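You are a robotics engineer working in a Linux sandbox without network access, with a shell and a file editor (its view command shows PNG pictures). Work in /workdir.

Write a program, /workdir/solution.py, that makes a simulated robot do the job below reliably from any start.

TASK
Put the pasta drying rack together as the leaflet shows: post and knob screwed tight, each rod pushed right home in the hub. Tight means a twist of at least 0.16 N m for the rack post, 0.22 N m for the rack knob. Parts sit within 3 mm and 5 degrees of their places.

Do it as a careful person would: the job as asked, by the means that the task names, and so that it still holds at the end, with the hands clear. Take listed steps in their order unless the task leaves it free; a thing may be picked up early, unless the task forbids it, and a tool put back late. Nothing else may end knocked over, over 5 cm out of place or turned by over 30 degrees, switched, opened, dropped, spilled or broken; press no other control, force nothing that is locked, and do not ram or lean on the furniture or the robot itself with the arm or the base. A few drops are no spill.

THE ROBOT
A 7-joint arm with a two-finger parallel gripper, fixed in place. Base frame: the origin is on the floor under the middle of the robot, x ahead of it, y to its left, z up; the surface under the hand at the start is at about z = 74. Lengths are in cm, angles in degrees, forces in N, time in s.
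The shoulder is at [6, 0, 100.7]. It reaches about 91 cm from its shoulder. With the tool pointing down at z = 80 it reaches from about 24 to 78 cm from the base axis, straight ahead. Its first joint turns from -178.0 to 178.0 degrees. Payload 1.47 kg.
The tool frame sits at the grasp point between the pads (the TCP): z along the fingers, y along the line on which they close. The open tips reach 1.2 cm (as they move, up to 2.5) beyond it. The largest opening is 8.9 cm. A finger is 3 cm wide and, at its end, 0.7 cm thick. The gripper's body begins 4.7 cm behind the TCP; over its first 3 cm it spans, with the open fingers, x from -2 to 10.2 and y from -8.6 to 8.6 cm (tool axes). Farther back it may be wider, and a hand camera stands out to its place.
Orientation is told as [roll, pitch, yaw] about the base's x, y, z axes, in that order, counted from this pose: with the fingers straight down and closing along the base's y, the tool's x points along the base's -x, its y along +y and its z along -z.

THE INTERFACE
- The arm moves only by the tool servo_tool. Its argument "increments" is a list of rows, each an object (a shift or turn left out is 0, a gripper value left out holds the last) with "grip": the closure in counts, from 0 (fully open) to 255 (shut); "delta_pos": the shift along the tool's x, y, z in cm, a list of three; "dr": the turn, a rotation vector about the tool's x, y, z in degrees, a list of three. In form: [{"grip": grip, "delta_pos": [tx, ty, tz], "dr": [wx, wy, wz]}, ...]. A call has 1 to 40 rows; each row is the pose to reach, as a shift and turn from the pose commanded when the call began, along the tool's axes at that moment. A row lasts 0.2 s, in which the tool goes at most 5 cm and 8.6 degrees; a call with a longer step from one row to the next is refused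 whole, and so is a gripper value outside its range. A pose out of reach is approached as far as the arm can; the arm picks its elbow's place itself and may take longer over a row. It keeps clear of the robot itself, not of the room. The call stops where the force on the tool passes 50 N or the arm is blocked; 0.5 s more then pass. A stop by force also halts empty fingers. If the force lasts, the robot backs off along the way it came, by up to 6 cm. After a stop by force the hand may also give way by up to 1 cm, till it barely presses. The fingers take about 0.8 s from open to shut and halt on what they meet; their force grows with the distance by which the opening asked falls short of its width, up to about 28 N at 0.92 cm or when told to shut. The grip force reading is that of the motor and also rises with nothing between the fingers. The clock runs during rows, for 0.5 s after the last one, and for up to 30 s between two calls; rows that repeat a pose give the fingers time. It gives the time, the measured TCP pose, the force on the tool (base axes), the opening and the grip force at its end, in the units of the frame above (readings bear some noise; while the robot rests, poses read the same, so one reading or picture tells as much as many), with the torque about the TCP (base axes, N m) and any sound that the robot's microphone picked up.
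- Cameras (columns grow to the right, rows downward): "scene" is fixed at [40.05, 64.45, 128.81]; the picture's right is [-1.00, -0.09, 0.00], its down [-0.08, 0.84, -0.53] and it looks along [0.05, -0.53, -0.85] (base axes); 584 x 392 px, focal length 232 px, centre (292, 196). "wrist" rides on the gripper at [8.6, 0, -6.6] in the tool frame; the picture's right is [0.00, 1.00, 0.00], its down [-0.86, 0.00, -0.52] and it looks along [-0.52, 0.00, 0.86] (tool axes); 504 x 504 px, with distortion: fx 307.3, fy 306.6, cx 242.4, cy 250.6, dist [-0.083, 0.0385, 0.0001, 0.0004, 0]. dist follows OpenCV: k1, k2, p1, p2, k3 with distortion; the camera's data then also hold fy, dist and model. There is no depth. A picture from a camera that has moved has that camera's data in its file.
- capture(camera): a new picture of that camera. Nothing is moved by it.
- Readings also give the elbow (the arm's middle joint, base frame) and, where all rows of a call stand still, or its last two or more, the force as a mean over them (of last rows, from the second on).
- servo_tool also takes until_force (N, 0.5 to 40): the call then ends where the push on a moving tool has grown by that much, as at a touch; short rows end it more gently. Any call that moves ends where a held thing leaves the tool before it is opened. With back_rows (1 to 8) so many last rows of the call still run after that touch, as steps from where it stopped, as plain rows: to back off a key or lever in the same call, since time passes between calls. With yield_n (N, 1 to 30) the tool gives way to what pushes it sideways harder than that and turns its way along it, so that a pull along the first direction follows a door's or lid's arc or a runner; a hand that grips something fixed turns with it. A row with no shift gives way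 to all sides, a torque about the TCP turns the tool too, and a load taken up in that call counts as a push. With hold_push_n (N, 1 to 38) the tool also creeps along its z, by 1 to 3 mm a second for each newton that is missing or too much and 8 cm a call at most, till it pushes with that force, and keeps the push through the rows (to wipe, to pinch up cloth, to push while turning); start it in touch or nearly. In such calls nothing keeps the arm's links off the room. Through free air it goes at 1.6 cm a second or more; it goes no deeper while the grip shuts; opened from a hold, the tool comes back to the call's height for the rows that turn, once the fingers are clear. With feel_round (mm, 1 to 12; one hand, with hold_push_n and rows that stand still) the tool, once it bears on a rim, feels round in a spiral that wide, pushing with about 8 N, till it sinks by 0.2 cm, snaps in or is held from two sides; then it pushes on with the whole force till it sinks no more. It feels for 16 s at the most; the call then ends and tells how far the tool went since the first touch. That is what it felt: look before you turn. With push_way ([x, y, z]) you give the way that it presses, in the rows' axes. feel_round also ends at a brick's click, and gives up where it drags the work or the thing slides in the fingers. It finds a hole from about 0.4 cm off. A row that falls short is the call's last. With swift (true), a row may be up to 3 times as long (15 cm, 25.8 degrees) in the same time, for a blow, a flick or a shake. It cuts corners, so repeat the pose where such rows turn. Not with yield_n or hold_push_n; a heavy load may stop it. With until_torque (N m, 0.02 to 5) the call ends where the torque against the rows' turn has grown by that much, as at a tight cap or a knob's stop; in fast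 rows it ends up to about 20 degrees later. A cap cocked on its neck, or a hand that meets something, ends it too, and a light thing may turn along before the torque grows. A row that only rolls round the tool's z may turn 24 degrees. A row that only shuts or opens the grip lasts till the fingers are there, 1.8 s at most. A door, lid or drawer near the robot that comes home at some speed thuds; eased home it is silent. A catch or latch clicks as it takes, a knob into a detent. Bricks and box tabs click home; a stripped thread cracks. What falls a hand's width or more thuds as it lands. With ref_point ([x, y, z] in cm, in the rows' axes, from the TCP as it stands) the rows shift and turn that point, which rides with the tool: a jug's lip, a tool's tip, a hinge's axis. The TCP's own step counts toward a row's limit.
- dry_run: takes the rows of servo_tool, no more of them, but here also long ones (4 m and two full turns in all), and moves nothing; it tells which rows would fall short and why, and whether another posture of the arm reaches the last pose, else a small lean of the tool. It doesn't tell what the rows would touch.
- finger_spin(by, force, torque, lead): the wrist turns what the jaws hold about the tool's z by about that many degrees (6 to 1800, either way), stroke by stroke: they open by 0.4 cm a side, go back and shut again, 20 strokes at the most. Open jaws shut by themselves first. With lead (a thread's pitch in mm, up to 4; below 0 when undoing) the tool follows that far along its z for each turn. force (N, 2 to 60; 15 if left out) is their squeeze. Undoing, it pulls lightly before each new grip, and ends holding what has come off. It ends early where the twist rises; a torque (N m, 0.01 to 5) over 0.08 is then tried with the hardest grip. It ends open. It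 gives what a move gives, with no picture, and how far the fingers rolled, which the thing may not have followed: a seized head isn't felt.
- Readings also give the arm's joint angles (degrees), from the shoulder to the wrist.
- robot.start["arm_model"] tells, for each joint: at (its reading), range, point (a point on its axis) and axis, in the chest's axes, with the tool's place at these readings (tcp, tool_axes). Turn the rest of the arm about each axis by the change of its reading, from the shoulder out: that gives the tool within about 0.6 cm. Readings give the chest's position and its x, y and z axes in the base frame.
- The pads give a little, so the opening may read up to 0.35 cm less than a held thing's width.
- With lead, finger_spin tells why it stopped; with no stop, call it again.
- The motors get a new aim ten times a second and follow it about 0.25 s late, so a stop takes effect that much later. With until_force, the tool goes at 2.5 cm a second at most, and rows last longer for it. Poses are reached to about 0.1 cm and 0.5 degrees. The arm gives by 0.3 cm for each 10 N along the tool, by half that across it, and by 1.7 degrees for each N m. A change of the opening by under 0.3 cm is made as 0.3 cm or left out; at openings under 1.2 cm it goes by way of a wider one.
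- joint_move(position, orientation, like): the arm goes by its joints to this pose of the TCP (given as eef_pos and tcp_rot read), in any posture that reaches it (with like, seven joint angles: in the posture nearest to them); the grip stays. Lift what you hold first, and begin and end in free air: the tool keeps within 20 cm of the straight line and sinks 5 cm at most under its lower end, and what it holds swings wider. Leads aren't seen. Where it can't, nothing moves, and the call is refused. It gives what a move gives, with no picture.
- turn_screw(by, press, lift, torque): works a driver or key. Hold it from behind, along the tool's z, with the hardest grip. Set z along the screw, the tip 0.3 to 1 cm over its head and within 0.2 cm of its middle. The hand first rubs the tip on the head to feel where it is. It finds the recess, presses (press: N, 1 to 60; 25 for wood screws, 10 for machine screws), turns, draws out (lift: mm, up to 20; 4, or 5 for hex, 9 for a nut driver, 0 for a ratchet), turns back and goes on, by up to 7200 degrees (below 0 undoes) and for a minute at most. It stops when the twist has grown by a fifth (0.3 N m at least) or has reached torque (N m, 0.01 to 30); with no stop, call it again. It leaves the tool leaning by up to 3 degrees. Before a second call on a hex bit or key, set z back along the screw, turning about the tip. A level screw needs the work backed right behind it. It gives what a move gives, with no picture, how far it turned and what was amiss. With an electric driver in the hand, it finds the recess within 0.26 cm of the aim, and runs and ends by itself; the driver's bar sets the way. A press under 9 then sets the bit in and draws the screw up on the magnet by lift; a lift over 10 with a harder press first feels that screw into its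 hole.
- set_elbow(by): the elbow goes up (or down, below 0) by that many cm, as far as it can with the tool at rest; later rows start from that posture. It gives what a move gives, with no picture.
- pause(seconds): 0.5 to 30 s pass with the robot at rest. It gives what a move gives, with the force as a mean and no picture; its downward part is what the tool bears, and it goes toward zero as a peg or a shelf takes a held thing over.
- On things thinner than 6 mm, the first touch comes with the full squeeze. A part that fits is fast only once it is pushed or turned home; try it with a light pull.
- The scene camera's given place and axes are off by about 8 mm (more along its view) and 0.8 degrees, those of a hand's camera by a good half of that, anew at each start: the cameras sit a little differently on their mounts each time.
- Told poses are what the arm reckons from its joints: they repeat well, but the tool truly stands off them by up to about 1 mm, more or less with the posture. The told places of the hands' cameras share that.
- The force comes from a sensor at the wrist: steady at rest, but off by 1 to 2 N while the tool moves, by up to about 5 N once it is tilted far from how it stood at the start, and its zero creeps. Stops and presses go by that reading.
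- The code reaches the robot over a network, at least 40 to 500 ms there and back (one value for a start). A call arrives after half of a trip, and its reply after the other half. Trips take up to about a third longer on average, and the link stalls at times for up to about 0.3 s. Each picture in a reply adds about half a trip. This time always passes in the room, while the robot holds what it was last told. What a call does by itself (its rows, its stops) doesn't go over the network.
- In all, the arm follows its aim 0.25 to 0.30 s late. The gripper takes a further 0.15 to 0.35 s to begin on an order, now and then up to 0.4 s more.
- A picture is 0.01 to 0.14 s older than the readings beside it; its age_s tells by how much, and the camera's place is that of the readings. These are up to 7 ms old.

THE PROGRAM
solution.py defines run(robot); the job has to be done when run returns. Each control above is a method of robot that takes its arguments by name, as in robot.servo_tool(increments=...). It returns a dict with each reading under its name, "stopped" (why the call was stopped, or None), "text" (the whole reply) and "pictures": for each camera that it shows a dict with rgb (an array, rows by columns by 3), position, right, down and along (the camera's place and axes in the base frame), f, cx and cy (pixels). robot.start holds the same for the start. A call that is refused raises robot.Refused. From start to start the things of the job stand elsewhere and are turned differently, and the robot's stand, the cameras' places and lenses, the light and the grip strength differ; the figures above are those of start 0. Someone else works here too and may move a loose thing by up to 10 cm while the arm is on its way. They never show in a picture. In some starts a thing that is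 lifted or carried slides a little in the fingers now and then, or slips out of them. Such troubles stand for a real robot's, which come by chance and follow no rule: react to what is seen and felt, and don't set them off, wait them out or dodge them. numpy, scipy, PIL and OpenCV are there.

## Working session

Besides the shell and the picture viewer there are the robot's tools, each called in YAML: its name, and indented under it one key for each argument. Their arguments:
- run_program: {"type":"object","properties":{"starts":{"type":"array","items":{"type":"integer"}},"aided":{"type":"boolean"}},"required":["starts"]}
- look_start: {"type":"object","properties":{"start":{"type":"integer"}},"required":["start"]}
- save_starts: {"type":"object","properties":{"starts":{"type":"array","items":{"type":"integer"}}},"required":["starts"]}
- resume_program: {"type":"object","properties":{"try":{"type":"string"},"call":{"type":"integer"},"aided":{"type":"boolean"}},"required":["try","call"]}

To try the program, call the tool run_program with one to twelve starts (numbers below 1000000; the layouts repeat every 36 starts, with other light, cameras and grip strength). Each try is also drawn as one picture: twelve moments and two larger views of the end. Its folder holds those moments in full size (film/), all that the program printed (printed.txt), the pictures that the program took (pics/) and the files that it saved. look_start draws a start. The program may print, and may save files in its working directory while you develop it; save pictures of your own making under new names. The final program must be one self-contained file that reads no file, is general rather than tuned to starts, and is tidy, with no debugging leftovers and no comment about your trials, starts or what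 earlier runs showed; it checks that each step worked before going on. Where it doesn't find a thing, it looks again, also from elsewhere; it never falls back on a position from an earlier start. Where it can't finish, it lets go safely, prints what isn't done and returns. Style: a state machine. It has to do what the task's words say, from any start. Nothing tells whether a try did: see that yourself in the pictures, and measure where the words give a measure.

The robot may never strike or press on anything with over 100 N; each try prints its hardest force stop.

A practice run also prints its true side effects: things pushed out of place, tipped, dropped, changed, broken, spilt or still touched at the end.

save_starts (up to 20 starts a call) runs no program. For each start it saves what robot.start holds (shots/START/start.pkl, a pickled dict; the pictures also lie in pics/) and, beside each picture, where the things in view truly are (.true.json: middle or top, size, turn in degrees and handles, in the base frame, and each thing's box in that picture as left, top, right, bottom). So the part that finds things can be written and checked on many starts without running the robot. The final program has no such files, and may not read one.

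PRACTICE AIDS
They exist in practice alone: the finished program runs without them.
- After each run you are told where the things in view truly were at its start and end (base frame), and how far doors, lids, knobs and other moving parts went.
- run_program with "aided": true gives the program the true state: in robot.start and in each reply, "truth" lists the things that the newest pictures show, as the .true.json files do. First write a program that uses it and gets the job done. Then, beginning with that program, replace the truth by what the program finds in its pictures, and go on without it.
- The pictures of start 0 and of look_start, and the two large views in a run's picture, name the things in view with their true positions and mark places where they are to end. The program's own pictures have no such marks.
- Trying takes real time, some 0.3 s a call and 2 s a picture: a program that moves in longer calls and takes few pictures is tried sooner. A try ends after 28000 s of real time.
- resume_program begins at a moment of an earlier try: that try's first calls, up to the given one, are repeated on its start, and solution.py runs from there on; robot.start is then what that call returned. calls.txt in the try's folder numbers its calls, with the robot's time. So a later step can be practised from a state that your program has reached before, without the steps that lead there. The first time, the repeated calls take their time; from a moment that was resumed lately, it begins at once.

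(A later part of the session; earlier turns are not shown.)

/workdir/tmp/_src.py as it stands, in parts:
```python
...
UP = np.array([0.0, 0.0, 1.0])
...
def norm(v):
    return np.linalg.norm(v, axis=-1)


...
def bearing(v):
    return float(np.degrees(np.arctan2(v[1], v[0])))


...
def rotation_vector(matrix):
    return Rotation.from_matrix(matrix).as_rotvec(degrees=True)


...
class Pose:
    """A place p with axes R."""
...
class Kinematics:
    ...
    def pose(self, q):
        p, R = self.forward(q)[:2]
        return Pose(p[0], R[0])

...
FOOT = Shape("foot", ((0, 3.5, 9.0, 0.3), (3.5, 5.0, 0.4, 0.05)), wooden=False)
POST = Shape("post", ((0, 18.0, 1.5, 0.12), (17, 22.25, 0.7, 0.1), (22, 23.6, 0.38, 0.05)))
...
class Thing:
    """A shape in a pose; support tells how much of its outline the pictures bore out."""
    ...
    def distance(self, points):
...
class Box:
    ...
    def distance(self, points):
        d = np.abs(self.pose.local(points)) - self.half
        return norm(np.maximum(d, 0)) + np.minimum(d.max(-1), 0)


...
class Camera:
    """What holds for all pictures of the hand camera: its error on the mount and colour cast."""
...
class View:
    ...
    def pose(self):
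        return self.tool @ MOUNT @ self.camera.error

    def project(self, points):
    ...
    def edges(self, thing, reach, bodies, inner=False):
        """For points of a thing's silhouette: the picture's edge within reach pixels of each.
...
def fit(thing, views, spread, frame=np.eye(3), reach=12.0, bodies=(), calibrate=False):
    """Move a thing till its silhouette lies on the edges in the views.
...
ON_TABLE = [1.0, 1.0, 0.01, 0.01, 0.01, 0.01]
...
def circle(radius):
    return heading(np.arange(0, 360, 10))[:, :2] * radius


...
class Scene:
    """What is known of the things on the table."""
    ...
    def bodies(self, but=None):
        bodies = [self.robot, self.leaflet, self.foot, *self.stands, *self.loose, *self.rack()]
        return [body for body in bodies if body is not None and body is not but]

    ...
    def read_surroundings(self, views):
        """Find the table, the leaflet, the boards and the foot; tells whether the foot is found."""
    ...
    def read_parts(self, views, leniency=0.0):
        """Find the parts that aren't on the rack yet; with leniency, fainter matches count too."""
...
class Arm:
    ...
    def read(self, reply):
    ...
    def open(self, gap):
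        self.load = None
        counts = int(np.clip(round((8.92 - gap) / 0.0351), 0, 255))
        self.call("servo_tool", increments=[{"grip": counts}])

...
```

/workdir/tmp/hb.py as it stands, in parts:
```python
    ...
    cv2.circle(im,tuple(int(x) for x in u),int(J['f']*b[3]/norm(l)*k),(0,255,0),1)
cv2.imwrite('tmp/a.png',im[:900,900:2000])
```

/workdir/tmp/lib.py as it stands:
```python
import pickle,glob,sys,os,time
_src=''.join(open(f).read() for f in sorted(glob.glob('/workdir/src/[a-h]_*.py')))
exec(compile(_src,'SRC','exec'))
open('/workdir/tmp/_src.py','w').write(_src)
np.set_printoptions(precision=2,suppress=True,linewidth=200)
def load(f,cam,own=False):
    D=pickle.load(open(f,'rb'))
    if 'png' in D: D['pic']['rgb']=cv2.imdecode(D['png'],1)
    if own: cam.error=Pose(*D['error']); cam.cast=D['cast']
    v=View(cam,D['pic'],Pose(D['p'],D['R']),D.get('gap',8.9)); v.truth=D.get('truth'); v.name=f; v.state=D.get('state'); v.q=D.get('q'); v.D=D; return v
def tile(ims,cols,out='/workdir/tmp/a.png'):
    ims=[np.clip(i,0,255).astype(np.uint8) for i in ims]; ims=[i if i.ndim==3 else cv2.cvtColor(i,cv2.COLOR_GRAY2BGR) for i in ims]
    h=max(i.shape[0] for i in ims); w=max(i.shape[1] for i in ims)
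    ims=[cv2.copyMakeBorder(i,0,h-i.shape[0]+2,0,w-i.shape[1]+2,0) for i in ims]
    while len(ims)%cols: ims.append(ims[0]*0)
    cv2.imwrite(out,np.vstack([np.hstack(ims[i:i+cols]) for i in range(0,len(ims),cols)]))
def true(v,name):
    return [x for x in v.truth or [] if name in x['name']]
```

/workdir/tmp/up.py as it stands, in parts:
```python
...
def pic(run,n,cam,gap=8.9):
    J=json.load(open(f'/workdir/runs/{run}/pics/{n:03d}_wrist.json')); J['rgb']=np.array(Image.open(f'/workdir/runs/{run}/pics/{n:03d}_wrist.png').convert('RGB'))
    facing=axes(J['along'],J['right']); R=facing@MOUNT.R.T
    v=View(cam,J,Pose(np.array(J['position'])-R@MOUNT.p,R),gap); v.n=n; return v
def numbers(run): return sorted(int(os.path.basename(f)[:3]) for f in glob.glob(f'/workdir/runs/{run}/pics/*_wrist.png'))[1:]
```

run_program:
  starts: [231,232,233,234,235,236,237,238,239,240,241,242]
  aided: false

```text
start 231: the program ran to its end; ended at 887 s after 375 calls; force stops 0; side effects: none; picture: runs/038_start231/film.png
truly, at the start (base frame, cm): marble foot middle [44.8, 6.3, 76.5], turned -68.0 degrees; rack hub middle [46.6, -15.3, 77.1], turned -87.0 degrees; drying rod middle [60.5, 52.3, 76.6], turned 53.0 degrees; drying rod middle [58.1, 49.1, 76.6], turned 53.0 degrees; drying rod middle [55.7, 45.9, 76.6], turned 53.0 degrees; drying rod middle [53.3, 42.7, 76.6], turned 53.0 degrees; drying rod middle [50.9, 39.5, 76.6], turned 53.0 degrees; drying rod middle [48.5, 36.3, 76.6], turned 53.0 degrees; rack post middle [70.1, -5.0, 75.5], turned -128.0 degrees; rack knob middle [36.6, -11.9, 76.7], turned 115.0 degrees; hub board middle [46.6, -15.3, 75.9], turned -87.0 degrees
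truly, at the end (base frame, cm): marble foot middle [44.8, 6.3, 76.5], turned -68.0 degrees; rack hub middle [44.8, 6.3, 97.8], turned -53.0 degrees; drying rod middle [48.5, 15.5, 96.7], turned 175.0 degrees; drying rod middle [38.7, 14.2, 96.6], turned -133.0 degrees; drying rod middle [54.6, 7.8, 96.6], turned 107.0 degrees; drying rod middle [35.0, 4.8, 96.7], turned -80.0 degrees; drying rod middle [50.9, -1.5, 96.6], turned 47.0 degrees; drying rod middle [41.1, -2.8, 96.6], turned -13.0 degrees; rack post middle [44.8, 6.3, 89.4], turned 115.0 degrees; rack knob middle [44.8, 6.3, 101.8], turned 161.0 degrees
MOUNT: the rack isn't where it was
The rack is put together.

start 232: the program ran to its end; ended at 730 s after 318 calls; force stops 0; side effects: none; picture: runs/038_start232/film.png
truly, at the start (base frame, cm): marble foot middle [58.0, 4.0, 76.5], turned -63.0 degrees; rack hub middle [42.5, -31.6, 76.9], turned 176.0 degrees; drying rod middle [60.5, 50.6, 76.6], turned 66.0 degrees; drying rod middle [58.9, 47.0, 76.6], turned 66.0 degrees; drying rod middle [57.2, 43.3, 76.6], turned 66.0 degrees; drying rod middle [55.6, 39.6, 76.6], turned 66.0 degrees; drying rod middle [54.0, 36.0, 76.6], turned 66.0 degrees; drying rod middle [52.4, 32.3, 76.6], turned 66.0 degrees; rack post middle [56.0, -17.5, 76.4], turned -58.0 degrees; rack knob middle [34.0, -23.4, 76.7], turned 16.0 degrees
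truly, at the end (base frame, cm): marble foot middle [58.0, 4.0, 76.5], turned -63.0 degrees; rack hub middle [58.1, 4.0, 97.8], turned -101.0 degrees; drying rod middle [60.0, 13.7, 96.7], turned -173.0 degrees; drying rod middle [50.6, 10.5, 96.6], turned -122.0 degrees; drying rod middle [67.5, 7.2, 96.6], turned 118.0 degrees; drying rod middle [48.7, 0.7, 96.7], turned 96.0 degrees; drying rod middle [65.5, -2.5, 96.6], turned 58.0 degrees; drying rod middle [56.2, -5.8, 96.6], turned -3.0 degrees; rack post middle [58.0, 4.0, 89.4], turned -81.0 degrees; rack knob middle [58.0, 4.0, 101.8], turned 54.0 degrees; pasta rack leaflet middle [81.6, 0.6, 87.3], turned -89.0 degrees
The rack is put together.

start 233: the program ran to its end; ended at 795 s after 343 calls; force stops 0; side effects: none; picture: runs/038_start233/film.png
truly, at the start (base frame, cm): marble foot middle [56.5, 2.3, 76.5], turned 95.0 degrees; rack hub middle [49.6, -35.2, 77.1], turned 102.0 degrees; drying rod middle [52.7, 41.3, 76.6], turned 97.0 degrees; drying rod middle [53.2, 37.3, 76.6], turned 97.0 degrees; drying rod middle [53.7, 33.3, 76.6], turned 97.0 degrees; drying rod middle [54.2, 29.4, 76.6], turned 97.0 degrees; drying rod middle [54.8, 25.4, 76.6], turned 97.0 degrees; drying rod middle [55.3, 21.4, 76.6], turned 97.0 degrees; rack post middle [63.9, -25.7, 76.5], turned 9.0 degrees; rack knob middle [38.8, -32.0, 76.7], turned -51.0 degrees; rod board middle [54.0, 31.4, 75.3], turned -83.0 degrees
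truly, at the end (base frame, cm): marble foot middle [53.7, 8.8, 76.5], turned 95.0 degrees; rack hub middle [53.7, 8.8, 97.8], turned 164.0 degrees; drying rod middle [51.3, 18.4, 96.6], turned -157.0 degrees; drying rod middle [60.8, 15.8, 96.6], turned 143.0 degrees; drying rod middle [44.2, 11.5, 96.6], turned -97.0 degrees; drying rod middle [63.3, 6.1, 96.6], turned 83.0 degrees; drying rod middle [46.7, 1.9, 96.6], turned -37.0 degrees; drying rod middle [56.2, -0.8, 96.6], turned 23.0 degrees; rack post middle [53.7, 8.8, 89.4], turned 78.0 degrees; rack knob middle [53.7, 8.8, 101.8], turned -2.0 degrees
CALIBRATE: the views of the foot don't agree
The rack is put together.

start 234: the program ran to its end; ended at 884 s after 400 calls; force stops 0; side effects: none; picture: runs/038_start234/film.png
truly, at the start (base frame, cm): marble foot middle [39.7, 7.3, 76.5], turned 78.0 degrees; rack hub middle [28.8, -14.9, 77.1], turned -115.0 degrees; drying rod middle [43.7, 50.0, 76.6], turned 68.0 degrees; drying rod middle [42.2, 46.3, 76.6], turned 68.0 degrees; drying rod middle [40.8, 42.5, 76.6], turned 68.0 degrees; drying rod middle [39.3, 38.8, 76.6], turned 68.0 degrees; drying rod middle [37.8, 35.1, 76.6], turned 68.0 degrees; drying rod middle [36.4, 31.4, 76.6], turned 68.0 degrees; rack post middle [47.3, -4.3, 75.5], turned -89.0 degrees; rack knob middle [23.7, -30.5, 75.8], turned 112.0 degrees; pasta rack leaflet middle [67.2, 17.6, 87.3], turned -88.0 degrees; rod board middle [40.0, 40.8, 75.3], turned -112.0 degrees; hub board middle [36.2, -20.2, 75.9], turned -100.0 degrees
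truly, at the end (base frame, cm): marble foot middle [46.5, 10.7, 76.5], turned 78.0 degrees; rack hub middle [46.5, 10.6, 97.8], turned -100.0 degrees; drying rod middle [48.3, 20.4, 96.6], turned 178.0 degrees; drying rod middle [39.0, 17.1, 96.6], turned -122.0 degrees; drying rod middle [55.9, 13.9, 96.6], turned 118.0 degrees; drying rod middle [37.1, 7.4, 96.7], turned 106.0 degrees; drying rod middle [44.7, 0.9, 96.6], turned -2.0 degrees; drying rod middle [54.1, 4.2, 96.6], turned 58.0 degrees; rack post middle [46.5, 10.7, 89.4], turned 2.0 degrees; rack knob middle [46.5, 10.7, 101.8], turned 8.0 degrees; pasta rack leaflet middle [67.2, 17.6, 87.3], turned -88.0 degrees
CALIBRATE: the views of the foot don't agree
PUT_ASIDE: the knob has left the fingers
The rack is put together.

start 235: the program ran to its end; ended at 849 s after 366 calls; force stops 0; side effects: none; picture: runs/038_start235/film.png
truly, at the start (base frame, cm): marble foot middle [54.3, -2.9, 76.5], turned 80.0 degrees; rack hub middle [60.4, -31.5, 77.1], turned 19.0 degrees; drying rod middle [62.9, 38.0, 76.6], turned 102.0 degrees; drying rod middle [63.7, 34.1, 76.6], turned 102.0 degrees; drying rod middle [64.6, 30.2, 76.6], turned 102.0 degrees; drying rod middle [65.4, 26.3, 76.6], turned 102.0 degrees; drying rod middle [66.3, 22.4, 76.6], turned 102.0 degrees; drying rod middle [67.2, 18.5, 76.6], turned 102.0 degrees; rack post middle [75.5, -29.7, 75.5], turned -96.0 degrees; rack knob middle [48.8, -31.3, 76.7], turned -102.0 degrees; rod board middle [65.0, 28.3, 75.3], turned -78.0 degrees
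truly, at the end (base frame, cm): marble foot middle [54.3, -2.9, 76.5], turned 80.0 degrees; rack hub middle [54.3, -2.8, 97.8], turned 49.0 degrees; drying rod middle [60.8, 4.7, 96.6], turned 148.0 degrees; drying rod middle [51.1, 6.5, 96.6], turned -152.0 degrees; drying rod middle [64.1, -4.6, 96.6], turned 88.0 degrees; drying rod middle [44.6, -1.1, 96.6], turned -97.0 degrees; drying rod middle [57.6, -12.2, 96.6], turned 28.0 degrees; drying rod middle [48.0, -10.4, 96.6], turned -31.0 degrees; rack post middle [54.3, -2.9, 89.4], turned -67.0 degrees; rack knob middle [54.3, -2.9, 101.8], turned -77.0 degrees
PICK: the post has left the fingers
The rack is put together.

start 236: the program ran to its end; ended at 822 s after 350 calls; force stops 0; side effects: none; picture: runs/038_start236/film.png
truly, at the start (base frame, cm): marble foot middle [45.8, 11.7, 76.5], turned -160.0 degrees; rack hub middle [47.0, -16.8, 76.9], turned -108.0 degrees; drying rod middle [38.4, 54.0, 76.6], turned 102.0 degrees; drying rod middle [39.2, 50.1, 76.6], turned 102.0 degrees; drying rod middle [40.0, 46.2, 76.6], turned 102.0 degrees; drying rod middle [40.8, 42.3, 76.6], turned 102.0 degrees; drying rod middle [41.6, 38.4, 76.6], turned 102.0 degrees; drying rod middle [42.4, 34.4, 76.6], turned 102.0 degrees; rack post middle [58.0, -16.3, 76.2], turned 46.0 degrees; rack knob middle [39.7, -26.5, 76.7], turned 146.0 degrees; rod board middle [40.4, 44.3, 75.3], turned -78.0 degrees
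truly, at the end (base frame, cm): marble foot middle [45.9, 11.7, 76.5], turned -160.0 degrees; rack hub middle [45.9, 11.7, 97.8], turned 0.0 degrees; drying rod middle [40.8, 20.3, 96.6], turned -141.0 degrees; drying rod middle [50.7, 20.4, 96.6], turned 159.0 degrees; drying rod middle [36.0, 11.7, 96.7], turned -88.0 degrees; drying rod middle [55.8, 11.8, 96.6], turned 99.0 degrees; drying rod middle [41.1, 3.1, 96.6], turned -21.0 degrees; drying rod middle [51.0, 3.2, 96.6], turned 39.0 degrees; rack post middle [45.9, 11.7, 89.4], turned 78.0 degrees; rack knob middle [45.9, 11.7, 101.8], turned -168.0 degrees
MOUNT: the knob isn't seen clearly in the fingers
The rack is put together.

start 237: the program ran to its end; ended at 781 s after 314 calls; force stops 0; side effects: none; picture: runs/038_start237/film.png
truly, at the start (base frame, cm): marble foot middle [44.8, 9.4, 76.5], turned 61.0 degrees; rack hub middle [45.4, -9.3, 77.1], turned 64.0 degrees; drying rod middle [41.5, 57.9, 76.6], turned 116.0 degrees; drying rod middle [43.2, 54.3, 76.6], turned 116.0 degrees; drying rod middle [44.9, 50.7, 76.6], turned 116.0 degrees; drying rod middle [46.7, 47.1, 76.6], turned 116.0 degrees; drying rod middle [48.4, 43.5, 76.6], turned 116.0 degrees; drying rod middle [50.1, 39.9, 76.6], turned 116.0 degrees; rack post middle [55.6, -9.0, 76.4], turned -71.0 degrees; rack knob middle [37.6, -22.7, 75.8], turned -91.0 degrees; rod board middle [45.8, 48.9, 75.3], turned -64.0 degrees
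truly, at the end (base frame, cm): marble foot middle [44.8, 9.4, 76.5], turned 61.0 degrees; rack hub middle [44.8, 9.4, 97.8], turned 93.0 degrees; drying rod middle [44.1, 19.3, 96.6], turned -168.0 degrees; drying rod middle [53.0, 14.9, 96.6], turned 132.0 degrees; drying rod middle [35.9, 13.9, 96.6], turned -108.0 degrees; drying rod middle [53.7, 5.0, 96.6], turned 72.0 degrees; drying rod middle [36.3, 4.2, 96.6], turned -50.0 degrees; drying rod middle [45.3, -0.5, 96.6], turned 12.0 degrees; rack post middle [44.8, 9.4, 89.4], turned -48.0 degrees; rack knob middle [44.8, 9.4, 101.8], turned -30.0 degrees
The rack is put together.

start 238: the program ran to its end; ended at 772 s after 345 calls; force stops 0; side effects: none; picture: runs/038_start238/film.png
truly, at the start (base frame, cm): marble foot middle [58.5, 14.8, 76.5], turned -105.0 degrees; rack hub middle [53.5, -26.0, 77.1], turned 14.0 degrees; drying rod middle [44.7, 53.3, 76.6], turned 90.0 degrees; drying rod middle [44.7, 49.3, 76.6], turned 90.0 degrees; drying rod middle [44.7, 45.3, 76.6], turned 90.0 degrees; drying rod middle [44.7, 41.3, 76.6], turned 90.0 degrees; drying rod middle [44.6, 37.3, 76.6], turned 90.0 degrees; drying rod middle [44.6, 33.3, 76.6], turned 90.0 degrees; rack post middle [63.0, -7.6, 75.5], turned 150.0 degrees; rack knob middle [42.6, -4.4, 75.7], turned 16.0 degrees; hub board middle [48.0, -20.0, 75.9], turned -90.0 degrees
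truly, at the end (base frame, cm): marble foot middle [58.5, 14.8, 76.5], turned -105.0 degrees; rack hub middle [58.5, 14.7, 97.8], turned 56.0 degrees; drying rod middle [54.2, 23.7, 96.6], turned -145.0 degrees; drying rod middle [64.0, 23.0, 96.6], turned 155.0 degrees; drying rod middle [48.6, 15.4, 96.7], turned -92.0 degrees; drying rod middle [53.1, 6.4, 96.6], turned -25.0 degrees; drying rod middle [68.4, 14.3, 96.6], turned 97.0 degrees; drying rod middle [62.9, 5.8, 96.6], turned 34.0 degrees; rack post middle [58.5, 14.8, 89.4], turned 90.0 degrees; rack knob middle [58.5, 14.8, 101.8], turned -15.0 degrees
The rack is put together.

start 239: the program ran to its end; ended at 920 s after 370 calls; force stops 0; side effects: none; picture: runs/038_start239/film.png
truly, at the start (base frame, cm): marble foot middle [52.8, -2.1, 76.5], turned 170.0 degrees; rack hub middle [45.7, -31.2, 77.1], turned 153.0 degrees; drying rod middle [38.6, 39.0, 76.6], turned 74.0 degrees; drying rod middle [37.5, 35.2, 76.6], turned 74.0 degrees; drying rod middle [36.5, 31.3, 76.6], turned 74.0 degrees; drying rod middle [35.4, 27.5, 76.6], turned 74.0 degrees; drying rod middle [34.3, 23.6, 76.6], turned 74.0 degrees; drying rod middle [33.2, 19.8, 76.6], turned 74.0 degrees; rack post middle [57.7, -18.5, 75.5], turned 53.0 degrees; rack knob middle [28.6, -37.8, 75.8], turned -122.0 degrees; rod board middle [36.0, 29.5, 75.3], turned -106.0 degrees
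truly, at the end (base frame, cm): marble foot middle [52.8, -2.1, 76.5], turned 170.0 degrees; rack hub middle [52.8, -2.1, 97.8], turned -156.0 degrees; drying rod middle [53.9, 7.8, 96.6], turned -177.0 degrees; drying rod middle [44.8, 3.8, 96.6], turned -118.0 degrees; drying rod middle [43.7, -6.0, 96.7], turned -49.0 degrees; drying rod middle [61.9, 1.9, 96.6], turned 122.0 degrees; drying rod middle [51.7, -12.0, 96.6], turned 2.0 degrees; drying rod middle [60.9, -7.8, 96.6], turned 63.0 degrees; rack post middle [52.8, -2.1, 89.4], turned -54.0 degrees; rack knob middle [52.8, -2.1, 101.8], turned 168.0 degrees; pasta rack leaflet middle [74.5, 4.6, 87.3], turned -89.0 degrees; rod board middle [35.9, 29.3, 75.3], turned -106.0 degrees
The rack is put together.

start 240: the program ran to its end; ended at 920 s after 367 calls; force stops 0; side effects: none; picture: runs/038_start240/film.png
truly, at the start (base frame, cm): marble foot middle [53.0, 20.2, 76.5], turned -47.0 degrees; rack hub middle [44.8, -17.5, 76.9], turned -100.0 degrees; drying rod middle [45.9, 65.9, 76.6], turned 76.0 degrees; drying rod middle [45.0, 62.0, 76.6], turned 76.0 degrees; drying rod middle [44.0, 58.1, 76.6], turned 76.0 degrees; drying rod middle [43.1, 54.2, 76.6], turned 76.0 degrees; drying rod middle [42.2, 50.3, 76.6], turned 76.0 degrees; drying rod middle [41.2, 46.4, 76.6], turned 76.0 degrees; rack post middle [60.1, -8.0, 76.1], turned 54.0 degrees; rack knob middle [28.0, -2.7, 75.8], turned 122.0 degrees; hub board middle [43.0, -10.0, 75.9], turned -90.0 degrees; pasta rack leaflet middle [79.9, 17.4, 87.3], turned -91.0 degrees
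truly, at the end (base frame, cm): marble foot middle [53.0, 20.2, 76.5], turned -47.0 degrees; rack hub middle [52.9, 20.1, 97.8], turned 20.0 degrees; drying rod middle [54.7, 29.9, 96.6], turned -19.0 degrees; drying rod middle [45.4, 26.6, 96.6], turned -122.0 degrees; drying rod middle [62.2, 23.4, 96.6], turned 118.0 degrees; drying rod middle [43.6, 16.7, 96.6], turned -67.0 degrees; drying rod middle [51.1, 10.4, 96.6], turned -2.0 degrees; drying rod middle [60.4, 13.7, 96.6], turned 58.0 degrees; rack post middle [53.0, 20.2, 89.4], turned -41.0 degrees; rack knob middle [53.0, 20.2, 101.8], turned -147.0 degrees
The rack is put together.

start 241: the program ran to its end; ended at 845 s after 384 calls; force stops 0; side effects: none; picture: runs/038_start241/film.png
truly, at the start (base frame, cm): marble foot middle [51.4, 10.1, 76.5], turned -120.0 degrees; rack hub middle [56.5, -19.5, 77.1], turned -140.0 degrees; drying rod middle [53.6, 56.8, 76.6], turned 91.0 degrees; drying rod middle [53.6, 52.8, 76.6], turned 91.0 degrees; drying rod middle [53.7, 48.8, 76.6], turned 91.0 degrees; drying rod middle [53.8, 44.8, 76.6], turned 91.0 degrees; drying rod middle [53.8, 40.8, 76.6], turned 91.0 degrees; drying rod middle [53.9, 36.8, 76.6], turned 91.0 degrees; rack post middle [73.0, -10.9, 75.8], turned 73.0 degrees; rack knob middle [43.9, -6.3, 75.8], turned 156.0 degrees; rod board middle [53.7, 46.9, 75.3], turned -89.0 degrees
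truly, at the end (base frame, cm): marble foot middle [51.4, 10.1, 76.5], turned -120.0 degrees; rack hub middle [51.4, 10.1, 97.8], turned -111.0 degrees; drying rod middle [54.8, 19.4, 96.7], turned 177.0 degrees; drying rod middle [45.1, 17.8, 96.6], turned -132.0 degrees; drying rod middle [61.1, 11.8, 96.6], turned 108.0 degrees; drying rod middle [41.6, 8.7, 96.6], turned -80.0 degrees; drying rod middle [57.6, 2.4, 96.6], turned 48.0 degrees; drying rod middle [47.9, 0.8, 96.6], turned -12.0 degrees; rack post middle [51.4, 10.1, 89.4], turned 113.0 degrees; rack knob middle [51.4, 10.1, 101.8], turned 102.0 degrees
PICK: the post has left the fingers
The rack is put together.

start 242: the program ran to its end; ended at 806 s after 347 calls; force stops 0; side effects: none; picture: runs/038_start242/film.png
truly, at the start (base frame, cm): marble foot middle [54.5, 20.3, 76.5], turned 25.0 degrees; rack hub middle [59.0, -17.7, 77.1], turned 154.0 degrees; drying rod middle [49.7, 60.3, 76.6], turned 97.0 degrees; drying rod middle [50.2, 56.3, 76.6], turned 97.0 degrees; drying rod middle [50.7, 52.3, 76.6], turned 97.0 degrees; drying rod middle [51.2, 48.4, 76.6], turned 97.0 degrees; drying rod middle [51.7, 44.4, 76.6], turned 97.0 degrees; drying rod middle [52.1, 40.4, 76.6], turned 97.0 degrees; rack post middle [66.4, -6.1, 76.4], turned 27.0 degrees; rack knob middle [47.1, -7.2, 76.7], turned -173.0 degrees; hub board middle [56.9, -12.9, 75.9], turned -90.0 degrees
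truly, at the end (base frame, cm): marble foot middle [54.5, 20.3, 76.5], turned 25.0 degrees; rack hub middle [54.5, 20.2, 97.8], turned -159.0 degrees; drying rod middle [56.0, 30.0, 96.7], turned -171.0 degrees; drying rod middle [46.9, 26.6, 96.6], turned -121.0 degrees; drying rod middle [63.7, 23.8, 96.6], turned 120.0 degrees; drying rod middle [45.3, 16.5, 96.7], turned -67.0 degrees; drying rod middle [62.2, 14.0, 96.6], turned 60.0 degrees; drying rod middle [52.9, 10.4, 96.6], turned 0.0 degrees; rack post middle [54.5, 20.3, 89.4], turned 102.0 degrees; rack knob middle [54.5, 20.3, 101.8], turned -139.0 degrees
The rack is put together.
```

```bash
cd /workdir && cat tmp/up.py | head -40; sed -n 1,30p runs/038_start233/calls.txt | tr '\n' ';'; echo; ls runs/038_start233/pics | head -30 | tr '\n' ' '; cat tmp/show.py | head -30
```

```text
# replay helpers for unaided runs (pics/ only)
exec(open('/workdir/tmp/lib.py').read())
import json
from PIL import Image
def pic(run,n,cam,gap=8.9):
    J=json.load(open(f'/workdir/runs/{run}/pics/{n:03d}_wrist.json')); J['rgb']=np.array(Image.open(f'/workdir/runs/{run}/pics/{n:03d}_wrist.png').convert('RGB'))
    facing=axes(J['along'],J['right']); R=facing@MOUNT.R.T
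    v=View(cam,J,Pose(np.array(J['position'])-R@MOUNT.p,R),gap); v.n=n; return v
def numbers(run): return sorted(int(os.path.basename(f)[:3]) for f in glob.glob(f'/workdir/runs/{run}/pics/*_wrist.png'))[1:]
1 3.4 s joint_move;2 3.7 s capture;3 5.0 s joint_move;4 5.2 s capture;5 7.5 s joint_move;6 7.7 s capture;7 10.0 s joint_move;8 10.1 s capture;9 14.0 s joint_move;10 14.1 s capture;11 19.2 s joint_move;12 19.3 s capture;13 26.4 s joint_move;14 26.6 s capture;15 28.1 s joint_move;16 29.7 s joint_move;17 30.7 s joint_move;18 30.9 s capture;19 32.0 s joint_move;20 34.1 s joint_move;21 36.2 s joint_move;22 36.4 s capture;23 39.6 s joint_move;24 39.7 s capture;25 41.0 s servo_tool;26 42.5 s servo_tool;27 44.3 s joint_move;28 44.4 s capture;29 49.6 s joint_move;30 49.8 s capture;
000_scene.json 000_scene.png 000_wrist.json 000_wrist.png 002_wrist.json 002_wrist.png 005_wrist.json 005_wrist.png 007_wrist.json 007_wrist.png 009_wrist.json 009_wrist.png 012_wrist.json 012_wrist.png 015_wrist.json 015_wrist.png 018_wrist.json 018_wrist.png 022_wrist.json 022_wrist.png 027_wrist.json 027_wrist.png 030_wrist.json 030_wrist.png 034_wrist.json 034_wrist.png 037_wrist.json 037_wrist.png 039_wrist.json 039_wrist.png import sys,pickle,cv2,numpy as np
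# usage: show.py out cols scale files...
out,cols,sc=sys.argv[1],int(sys.argv[2]),float(sys.argv[3])
ims=[]
for f in sys.argv[4:]:
    crop=None
    if ':' in f:
        f,c=f.split(':'); crop=[int(x) for x in c.split(',')]
    if f.endswith('.pkl'):
        d=pickle.load(open(f,'rb')); im=(d['pic'] if 'pic' in d else d)['rgb'][:,:,::-1].copy()
    else: im=cv2.imread(f)
    if crop: im=im[crop[1]:crop[3],crop[0]:crop[2]]
    im=cv2.resize(im,None,fx=sc,fy=sc,interpolation=cv2.INTER_CUBIC if sc>1 else cv2.INTER_AREA)
    cv2.putText(im,f.split('/')[-1][:-4],(4,14),0,0.45,(0,0,255),1)
    ims.append(im)
h=max(i.shape[0] for i in ims); w=max(i.shape[1] for i in ims)
ims=[cv2.copyMakeBorder(i,0,h-i.shape[0],0,w-i.shape[1],0) for i in ims]
while len(ims)%cols: ims.append(ims[0]*0)
cv2.imwrite(out,np.vstack([np.hstack(ims[i:i+cols]) for i in range(0,len(ims),cols)]))
```

View /workdir/runs/038_start234/film.png

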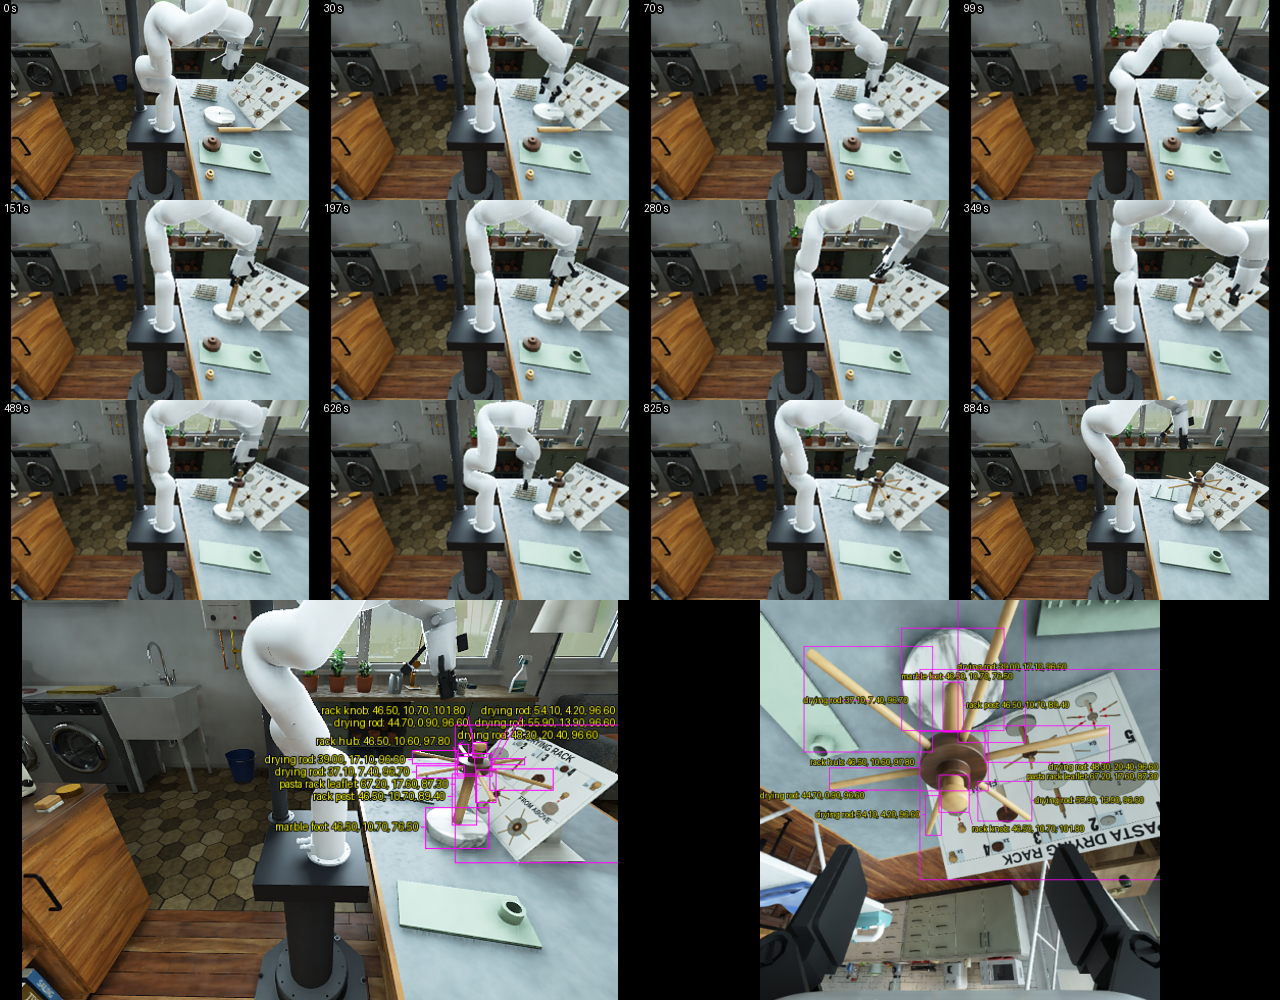

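```bash
cd /workdir && cat > tmp/q1.py <<'E'
exec(open('/workdir/tmp/up.py').read())
for run,a,b in (('038_start233',(56.5,2.3),(53.7,8.8)),('038_start234',(39.7,7.3),(46.5,10.7))):
    cam=Camera(); print(run)
    for n in numbers(run)[:11]:
        v=pic(run,n,cam)
        s=[fit(Thing(FOOT,Pose([*c,74])),[v],ON_TABLE,reach=10) for c in (a,b)]
        print('  pic',n,'tcp',v.tool.p.round(0),'support at old place %.2f, at new place %.2f'%tuple(t.support*(norm(t.pose.p[:2]-c)<1.5) for t,c in zip(s,(a,b))))
E
python3 tmp/q1.py; awk '{print}' runs/038_start231/calls.txt | sed -n 1,140p | awk '{printf "%s:%s:%s ", $1,$2,substr($4,1,2)}'
```

```text
038_start233
  pic 2 tcp [ 46.  42. 116.] support at old place 1.00, at new place 0.33
  pic 5 tcp [ 53.  20. 116.] support at old place 1.00, at new place 0.26
  pic 7 tcp [ 56.  -2. 116.] support at old place 1.00, at new place 0.32
  pic 9 tcp [ 53. -24. 116.] support at old place 0.92, at new place 0.34
  pic 12 tcp [ 34. -29. 116.] support at old place 0.87, at new place 0.29
  pic 15 tcp [ 34.  17. 116.] support at old place 0.98, at new place 0.00
  pic 18 tcp [56.  0. 90.] support at old place 0.94, at new place 0.19
  pic 22 tcp [58. 13. 84.] support at old place 0.15, at new place 0.99
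  pic 27 tcp [58.  2. 90.] support at old place 0.25, at new place 0.98
  pic 30 tcp [56.  3. 90.] support at old place 0.22, at new place 0.98
  pic 34 tcp [ 36.  13. 116.] support at old place 0.48, at new place 0.94
038_start234
  pic 3 tcp [ 46.  42. 116.] support at old place 1.00, at new place 0.38
  pic 6 tcp [ 53.  20. 116.] support at old place 0.99, at new place 0.46
  pic 8 tcp [ 56.  -2. 116.] support at old place 0.95, at new place 0.40
  pic 10 tcp [ 53. -24. 116.] support at old place 0.97, at new place 0.00
  pic 13 tcp [ 41. -20. 116.] support at old place 0.95, at new place 0.40
  pic 15 tcp [ 34.  17. 116.] support at old place 1.00, at new place 0.41
  pic 18 tcp [43. 18. 84.] support at old place 0.33, at new place 0.36
  pic 21 tcp [40.  6. 90.] support at old place 0.36, at new place 0.79
  pic 24 tcp [41.  8. 90.] support at old place 0.33, at new place 0.66
  pic 26 tcp [39.  9. 90.] support at old place 0.35, at new place 0.48
  pic 31 tcp [ 43.  48. 116.] support at old place 0.48, at new place 1.00
1:3.6:jo 2:3.9:ca 3:5.6:jo 4:5.8:ca 5:8.3:jo 6:8.5:ca 7:10.2:jo 8:10.4:ca 9:14.3:jo 10:14.5:ca 11:19.6:jo 12:19.9:ca 13:26.6:jo 14:26.9:ca 15:29.2:jo 16:30.4:jo 17:30.6:ca 18:33.5:jo 19:33.7:ca 20:37.0:jo 21:37.2:ca 22:49.0:jo 23:49.3:ca 24:51.1:jo 25:52.9:jo 26:54.0:jo 27:54.2:ca 28:58.3:se 29:60.6:jo 30:60.9:ca 31:66.0:se 32:66.2:ca 33:68.4:se 34:70.8:se 35:71.0:ca 36:75.1:jo 37:77.5:jo 38:77.7:ca 39:79.3:se 40:79.5:ca 41:82.2:se 42:84.0:jo 43:87.8:jo 44:94.2:se 45:95.8:se 46:97.5:se 47:99.2:se 48:102.7:jo 49:106.0:jo 50:106.2:ca 51:108.8:jo 52:109.0:ca 53:111.7:jo 54:111.9:ca 55:113.8:jo 56:114.0:ca 57:116.5:jo 58:116.7:ca 59:118.3:jo 60:118.5:ca 61:126.3:jo 62:126.5:ca 63:128.8:jo 64:130.1:jo 65:130.3:ca 66:133.2:jo 67:133.4:ca 68:136.7:jo 69:136.9:ca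 70:146.1:jo 71:146.3:ca 72:148.2:jo 73:150.6:jo 74:152.4:jo 75:152.7:ca 76:155.8:se 77:158.1:jo 78:158.3:ca 79:163.4:se 80:163.6:ca 81:165.7:se 82:168.0:se 83:168.2:ca 84:172.4:jo 85:174.8:jo 86:175.0:ca 87:177.3:se 88:177.6:ca 89:178.7:se 90:182.8:se 91:184.4:se 92:185.9:se 93:186.3:ca 94:188.0:se 95:190.0:jo 96:191.9:jo 97:193.8:jo 98:194.0:ca 99:199.1:se 100:200.9:se 101:209.8:fi 102:212.6:se 103:221.6:fi 104:224.3:se 105:233.3:fi 106:236.1:se 107:245.0:fi 108:247.8:se 109:256.8:fi 110:259.3:se 111:268.3:fi 112:271.0:se 113:280.0:fi 114:282.8:se 115:299.9:fi 116:301.1:se 117:302.7:se 118:304.8:se 119:307.1:jo 120:307.4:ca 121:310.9:jo 122:311.1:ca 123:315.2:jo 124:317.2:jo 125:317.4:ca 126:319.9:jo 127:320.1:ca 128:323.3:se 129:325.0:jo 130:325.2:ca 131:330.3:se 132:330.5:ca 133:332.7:se 134:335.1:se 135:335.3:ca 136:337.5:jo 137:339.5:jo 138:339.7:ca 139:342.2:se 140:342.5:ca 
```

View /workdir/runs/038_start231/film.png

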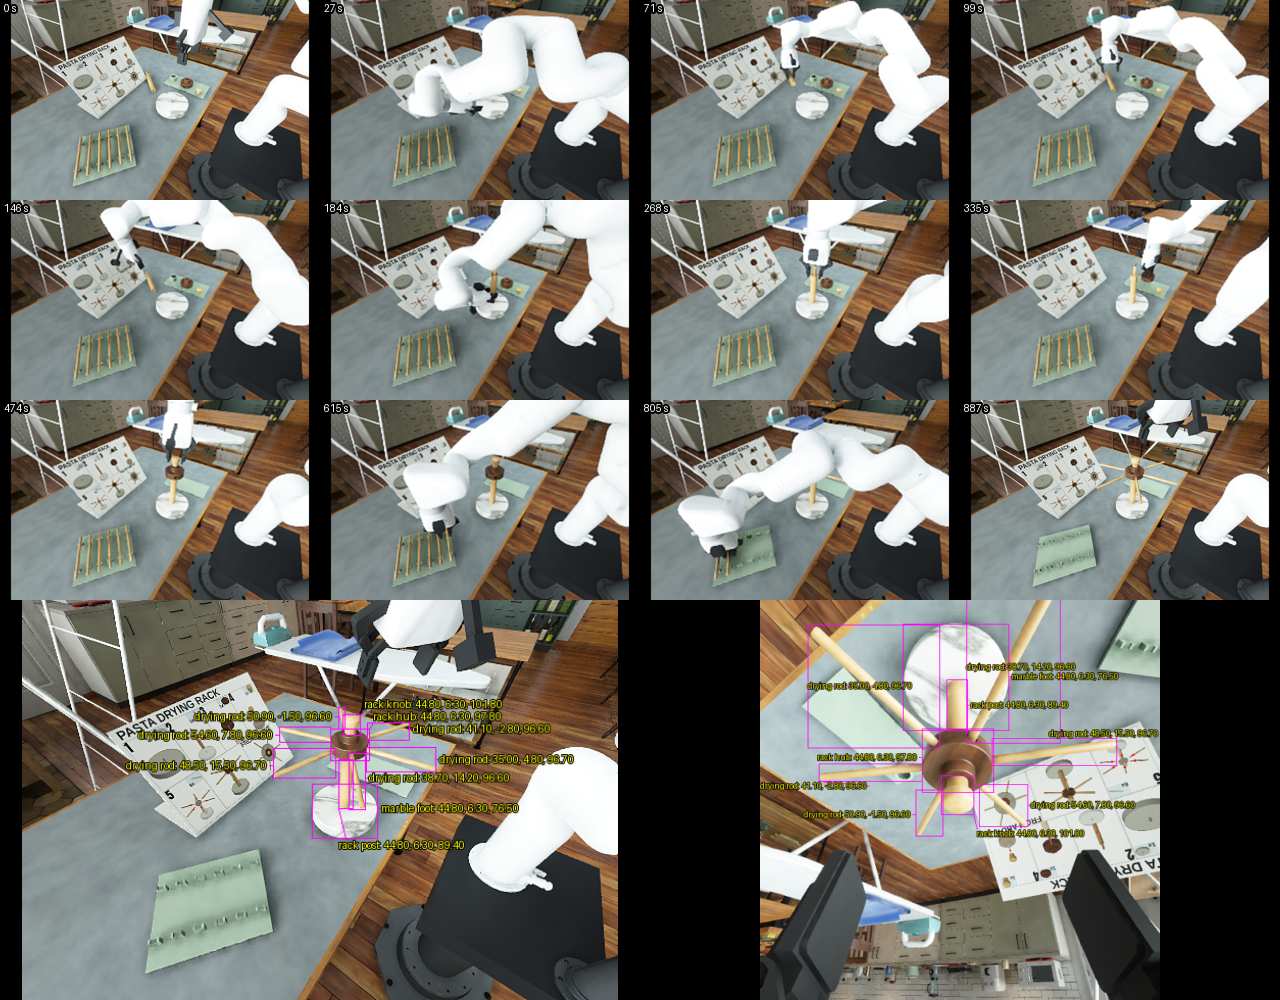

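```bash
cd /workdir && cat > tmp/q2.py <<'E'
exec(open('/workdir/tmp/up.py').read())
run='038_start231'
N=numbers(run); print(N[:20])
cam=Camera()
V=[pic(run,n,cam) for n in N[:10]]
foot=Thing(FOOT,Pose([44.8,6.3,74]))
for reach in (12,3): foot=fit(foot,V,ON_TABLE,reach=reach,calibrate=True)
print(foot.pose.p,foot.support)
ims=[]
for n in N[15:17]:
    v=pic(run,n,cam,2.9)
    s=fit(foot,[v],ON_TABLE,reach=10); print(n,v.tool.p.round(1),s.pose.p-foot.pose.p,s.support)
    im=v.rgb.astype(np.uint8)[:,:,::-1].copy()
    e=v.edges(foot,10,[])
    for p,a,o,w in zip(v.project(e.points),e.across,e.offset,e.weight):
        cv2.circle(im,tuple(int(x) for x in p),1,(255,0,0),-1); cv2.circle(im,tuple(int(x) for x in p+a*o),1,(0,0,255) if w>0.3 else (0,255,255),-1)
    ims.append(im)
cv2.imwrite('tmp/a.png',np.hstack(ims))
E
python3 tmp/q2.py
```

```text
[2, 5, 7, 9, 12, 15, 18, 21, 24, 26, 29, 33, 38, 41, 44, 49, 51, 65, 67, 70]
[44.86  6.42 74.  ] 0.9640816326530612
49 [45.3  8.1 89.3] [-0.09  0.08 -0.  ] 0.8652482269503546
51 [45.4  8.1 86.9] [-0.06  0.07 -0.  ] 0.7515527950310559
```

View /workdir/tmp/a.png

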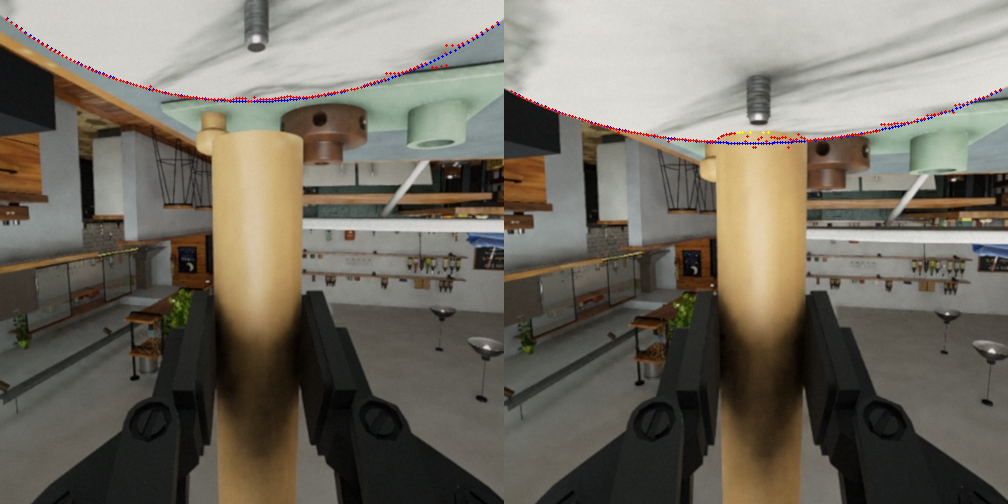

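```bash
cd /workdir && cat > tmp/q3.py <<'E'
exec(open('/workdir/tmp/up.py').read())
run='038_start231'
N=numbers(run)
cam=Camera()
V=[pic(run,n,cam) for n in N[:10]]
scene=Scene(np.array([6,0,100.7]))
print(scene.read_surroundings(V[:6]), scene.foot.pose.p, scene.leaflet.pose.p, bearing(scene.leaflet.pose.x))
def around(thing): return [b for b in scene.bodies() if isinstance(b,(Thing,Leaflet)) and norm(b.middle-thing.middle)>1.5]
foot=scene.foot
for reach in (12,3): foot=fit(foot,V[6:]+V[:6],ON_TABLE,reach=reach,bodies=around(foot),calibrate=True)
print(foot.pose.p,foot.support,cam.error.p,rotation_vector(cam.error.R))
scene.read_surroundings(V[:6]); scene.foot=foot; scene.read_parts(V[:6])
print(scene.leaflet.pose.p, bearing(scene.leaflet.pose.x))
scene.loose=[t for t in scene.loose if t.shape is not POST]
ims=[]
for n,z in zip(N[15:17],(82.0,79.6)):
    v=pic(run,n,cam,2.9)
    held=Thing(POST,Pose(foot.pose.p*[1,1,0]+UP*z))
    for name,b in (('none',[]),('around',around(foot)),('around+held',around(foot)+[held])):
        s=fit(foot,[v],ON_TABLE,reach=10,bodies=b); e=v.edges(foot,10,b)
        print(n,name,(s.pose.p-foot.pose.p).round(2),round(s.support,2),e and len(e.offset))
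    print('  eye',v.pose.p.round(1),'leaflet dist',scene.leaflet.distance(v.pose.p))
E
python3 tmp/q3.py
```

```text
True [44.9   5.88 74.  ] [73.7 14.7 74. ] 2.0
[44.86  6.42 74.  ] 0.9640816326530612 [-0.51  0.17  0.98] [ 0.09 -0.07  0.04]
[73.1 15.  74. ] 2.0
49 none [-0.09  0.08 -0.  ] 0.87 141
49 around [-0.09  0.08 -0.  ] 0.87 141
49 around+held [-0.09  0.08 -0.  ] 0.87 141
  eye [47.  16.6 84.5] leaflet dist 27.206694426492177
51 none [-0.05  0.08 -0.  ] 0.75 160
51 around [-0.05  0.08 -0.  ] 0.75 160
51 around+held [-0.06  0.06 -0.  ] 0.94 125
  eye [47.1 16.5 82.1] leaflet dist 25.98656573216443
```

```bash
cd /workdir && cat tmp/build.sh; echo '_STOP = lambda job, state, nxt: state is State.MOUNT' > tmp/stop_mount.py; bash tmp/build.sh tmp/stop_mount.py; tail -3 solution.py
```

```text
#!/bin/bash
# build.sh [extra files]: practice build
cd /workdir && cat src/[a-h]_*.py src/z_debug.py "$@" > solution.py && python3 -c "import ast;ast.parse(open('solution.py').read())" && wc -l solution.py
1795 solution.py
    _pk.dump(_D['fits'], open('fits.pkl', 'wb'))
    print(' ' * 3000 + '\nEND setbacks %d stack %d rods %d t=%.0f cpu=%.0f' % (job.setbacks, len(job.scene.stack), len(job.scene.filled), _D['t'], _tm.process_time()))
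_STOP = lambda job, state, nxt: state is State.MOUNT
```

run_program:
  starts: [231]
  aided: true

```text
start 231: the program ran to its end; ended at 85 s after 45 calls; force stops 0; side effects: none; picture: runs/039_start231/film.png
truly, at the start (base frame, cm): marble foot middle [44.8, 6.3, 76.5], turned -68.0 degrees; rack hub middle [46.6, -15.3, 77.1], turned -87.0 degrees; drying rod middle [60.5, 52.3, 76.6], turned 53.0 degrees; drying rod middle [58.1, 49.1, 76.6], turned 53.0 degrees; drying rod middle [55.7, 45.9, 76.6], turned 53.0 degrees; drying rod middle [53.3, 42.7, 76.6], turned 53.0 degrees; drying rod middle [50.9, 39.5, 76.6], turned 53.0 degrees; drying rod middle [48.5, 36.3, 76.6], turned 53.0 degrees; rack post middle [70.1, -5.0, 75.5], turned -128.0 degrees; rack knob middle [36.6, -11.9, 76.7], turned 115.0 degrees; hub board middle [46.6, -15.3, 75.9], turned -87.0 degrees
truly, at the end (base frame, cm): marble foot middle [44.8, 6.3, 76.5], turned -68.0 degrees; rack hub middle [46.6, -15.3, 77.1], turned -87.0 degrees; drying rod middle [60.5, 52.3, 76.6], turned 53.0 degrees; drying rod middle [58.1, 49.1, 76.6], turned 53.0 degrees; drying rod middle [55.7, 45.9, 76.6], turned 53.0 degrees; drying rod middle [53.3, 42.7, 76.6], turned 53.0 degrees; drying rod middle [50.9, 39.5, 76.6], turned 53.0 degrees; drying rod middle [48.5, 36.3, 76.6], turned 53.0 degrees; rack post middle [44.8, 6.3, 89.9], turned 111.0 degrees; rack knob middle [36.6, -11.9, 76.7], turned 115.0 degrees; hub board middle [46.6, -15.3, 75.9], turned -87.0 degrees; rod board middle [54.5, 44.4, 75.3], turned -127.0 degrees; pasta rack leaflet middle [82.3, 15.3, 87.3], turned -87.0 degrees
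                                                                                                                                                                                                                                                                                                                                                                                                                                                                                                                                                                                                                                                                                                                                                                                                                                                                                                                                                                                                                                                                                                                                                                                                                                                                                                                                                                                                                                                                                                                                                                                                                                                                                                                                                                                                                                                                                                                                                                                                                                                                                                                                                                                                                                                                                                                                                                                                                                                                                                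                                                         
END setbacks 0 stack 1 rods 0 t=84 cpu=15
```

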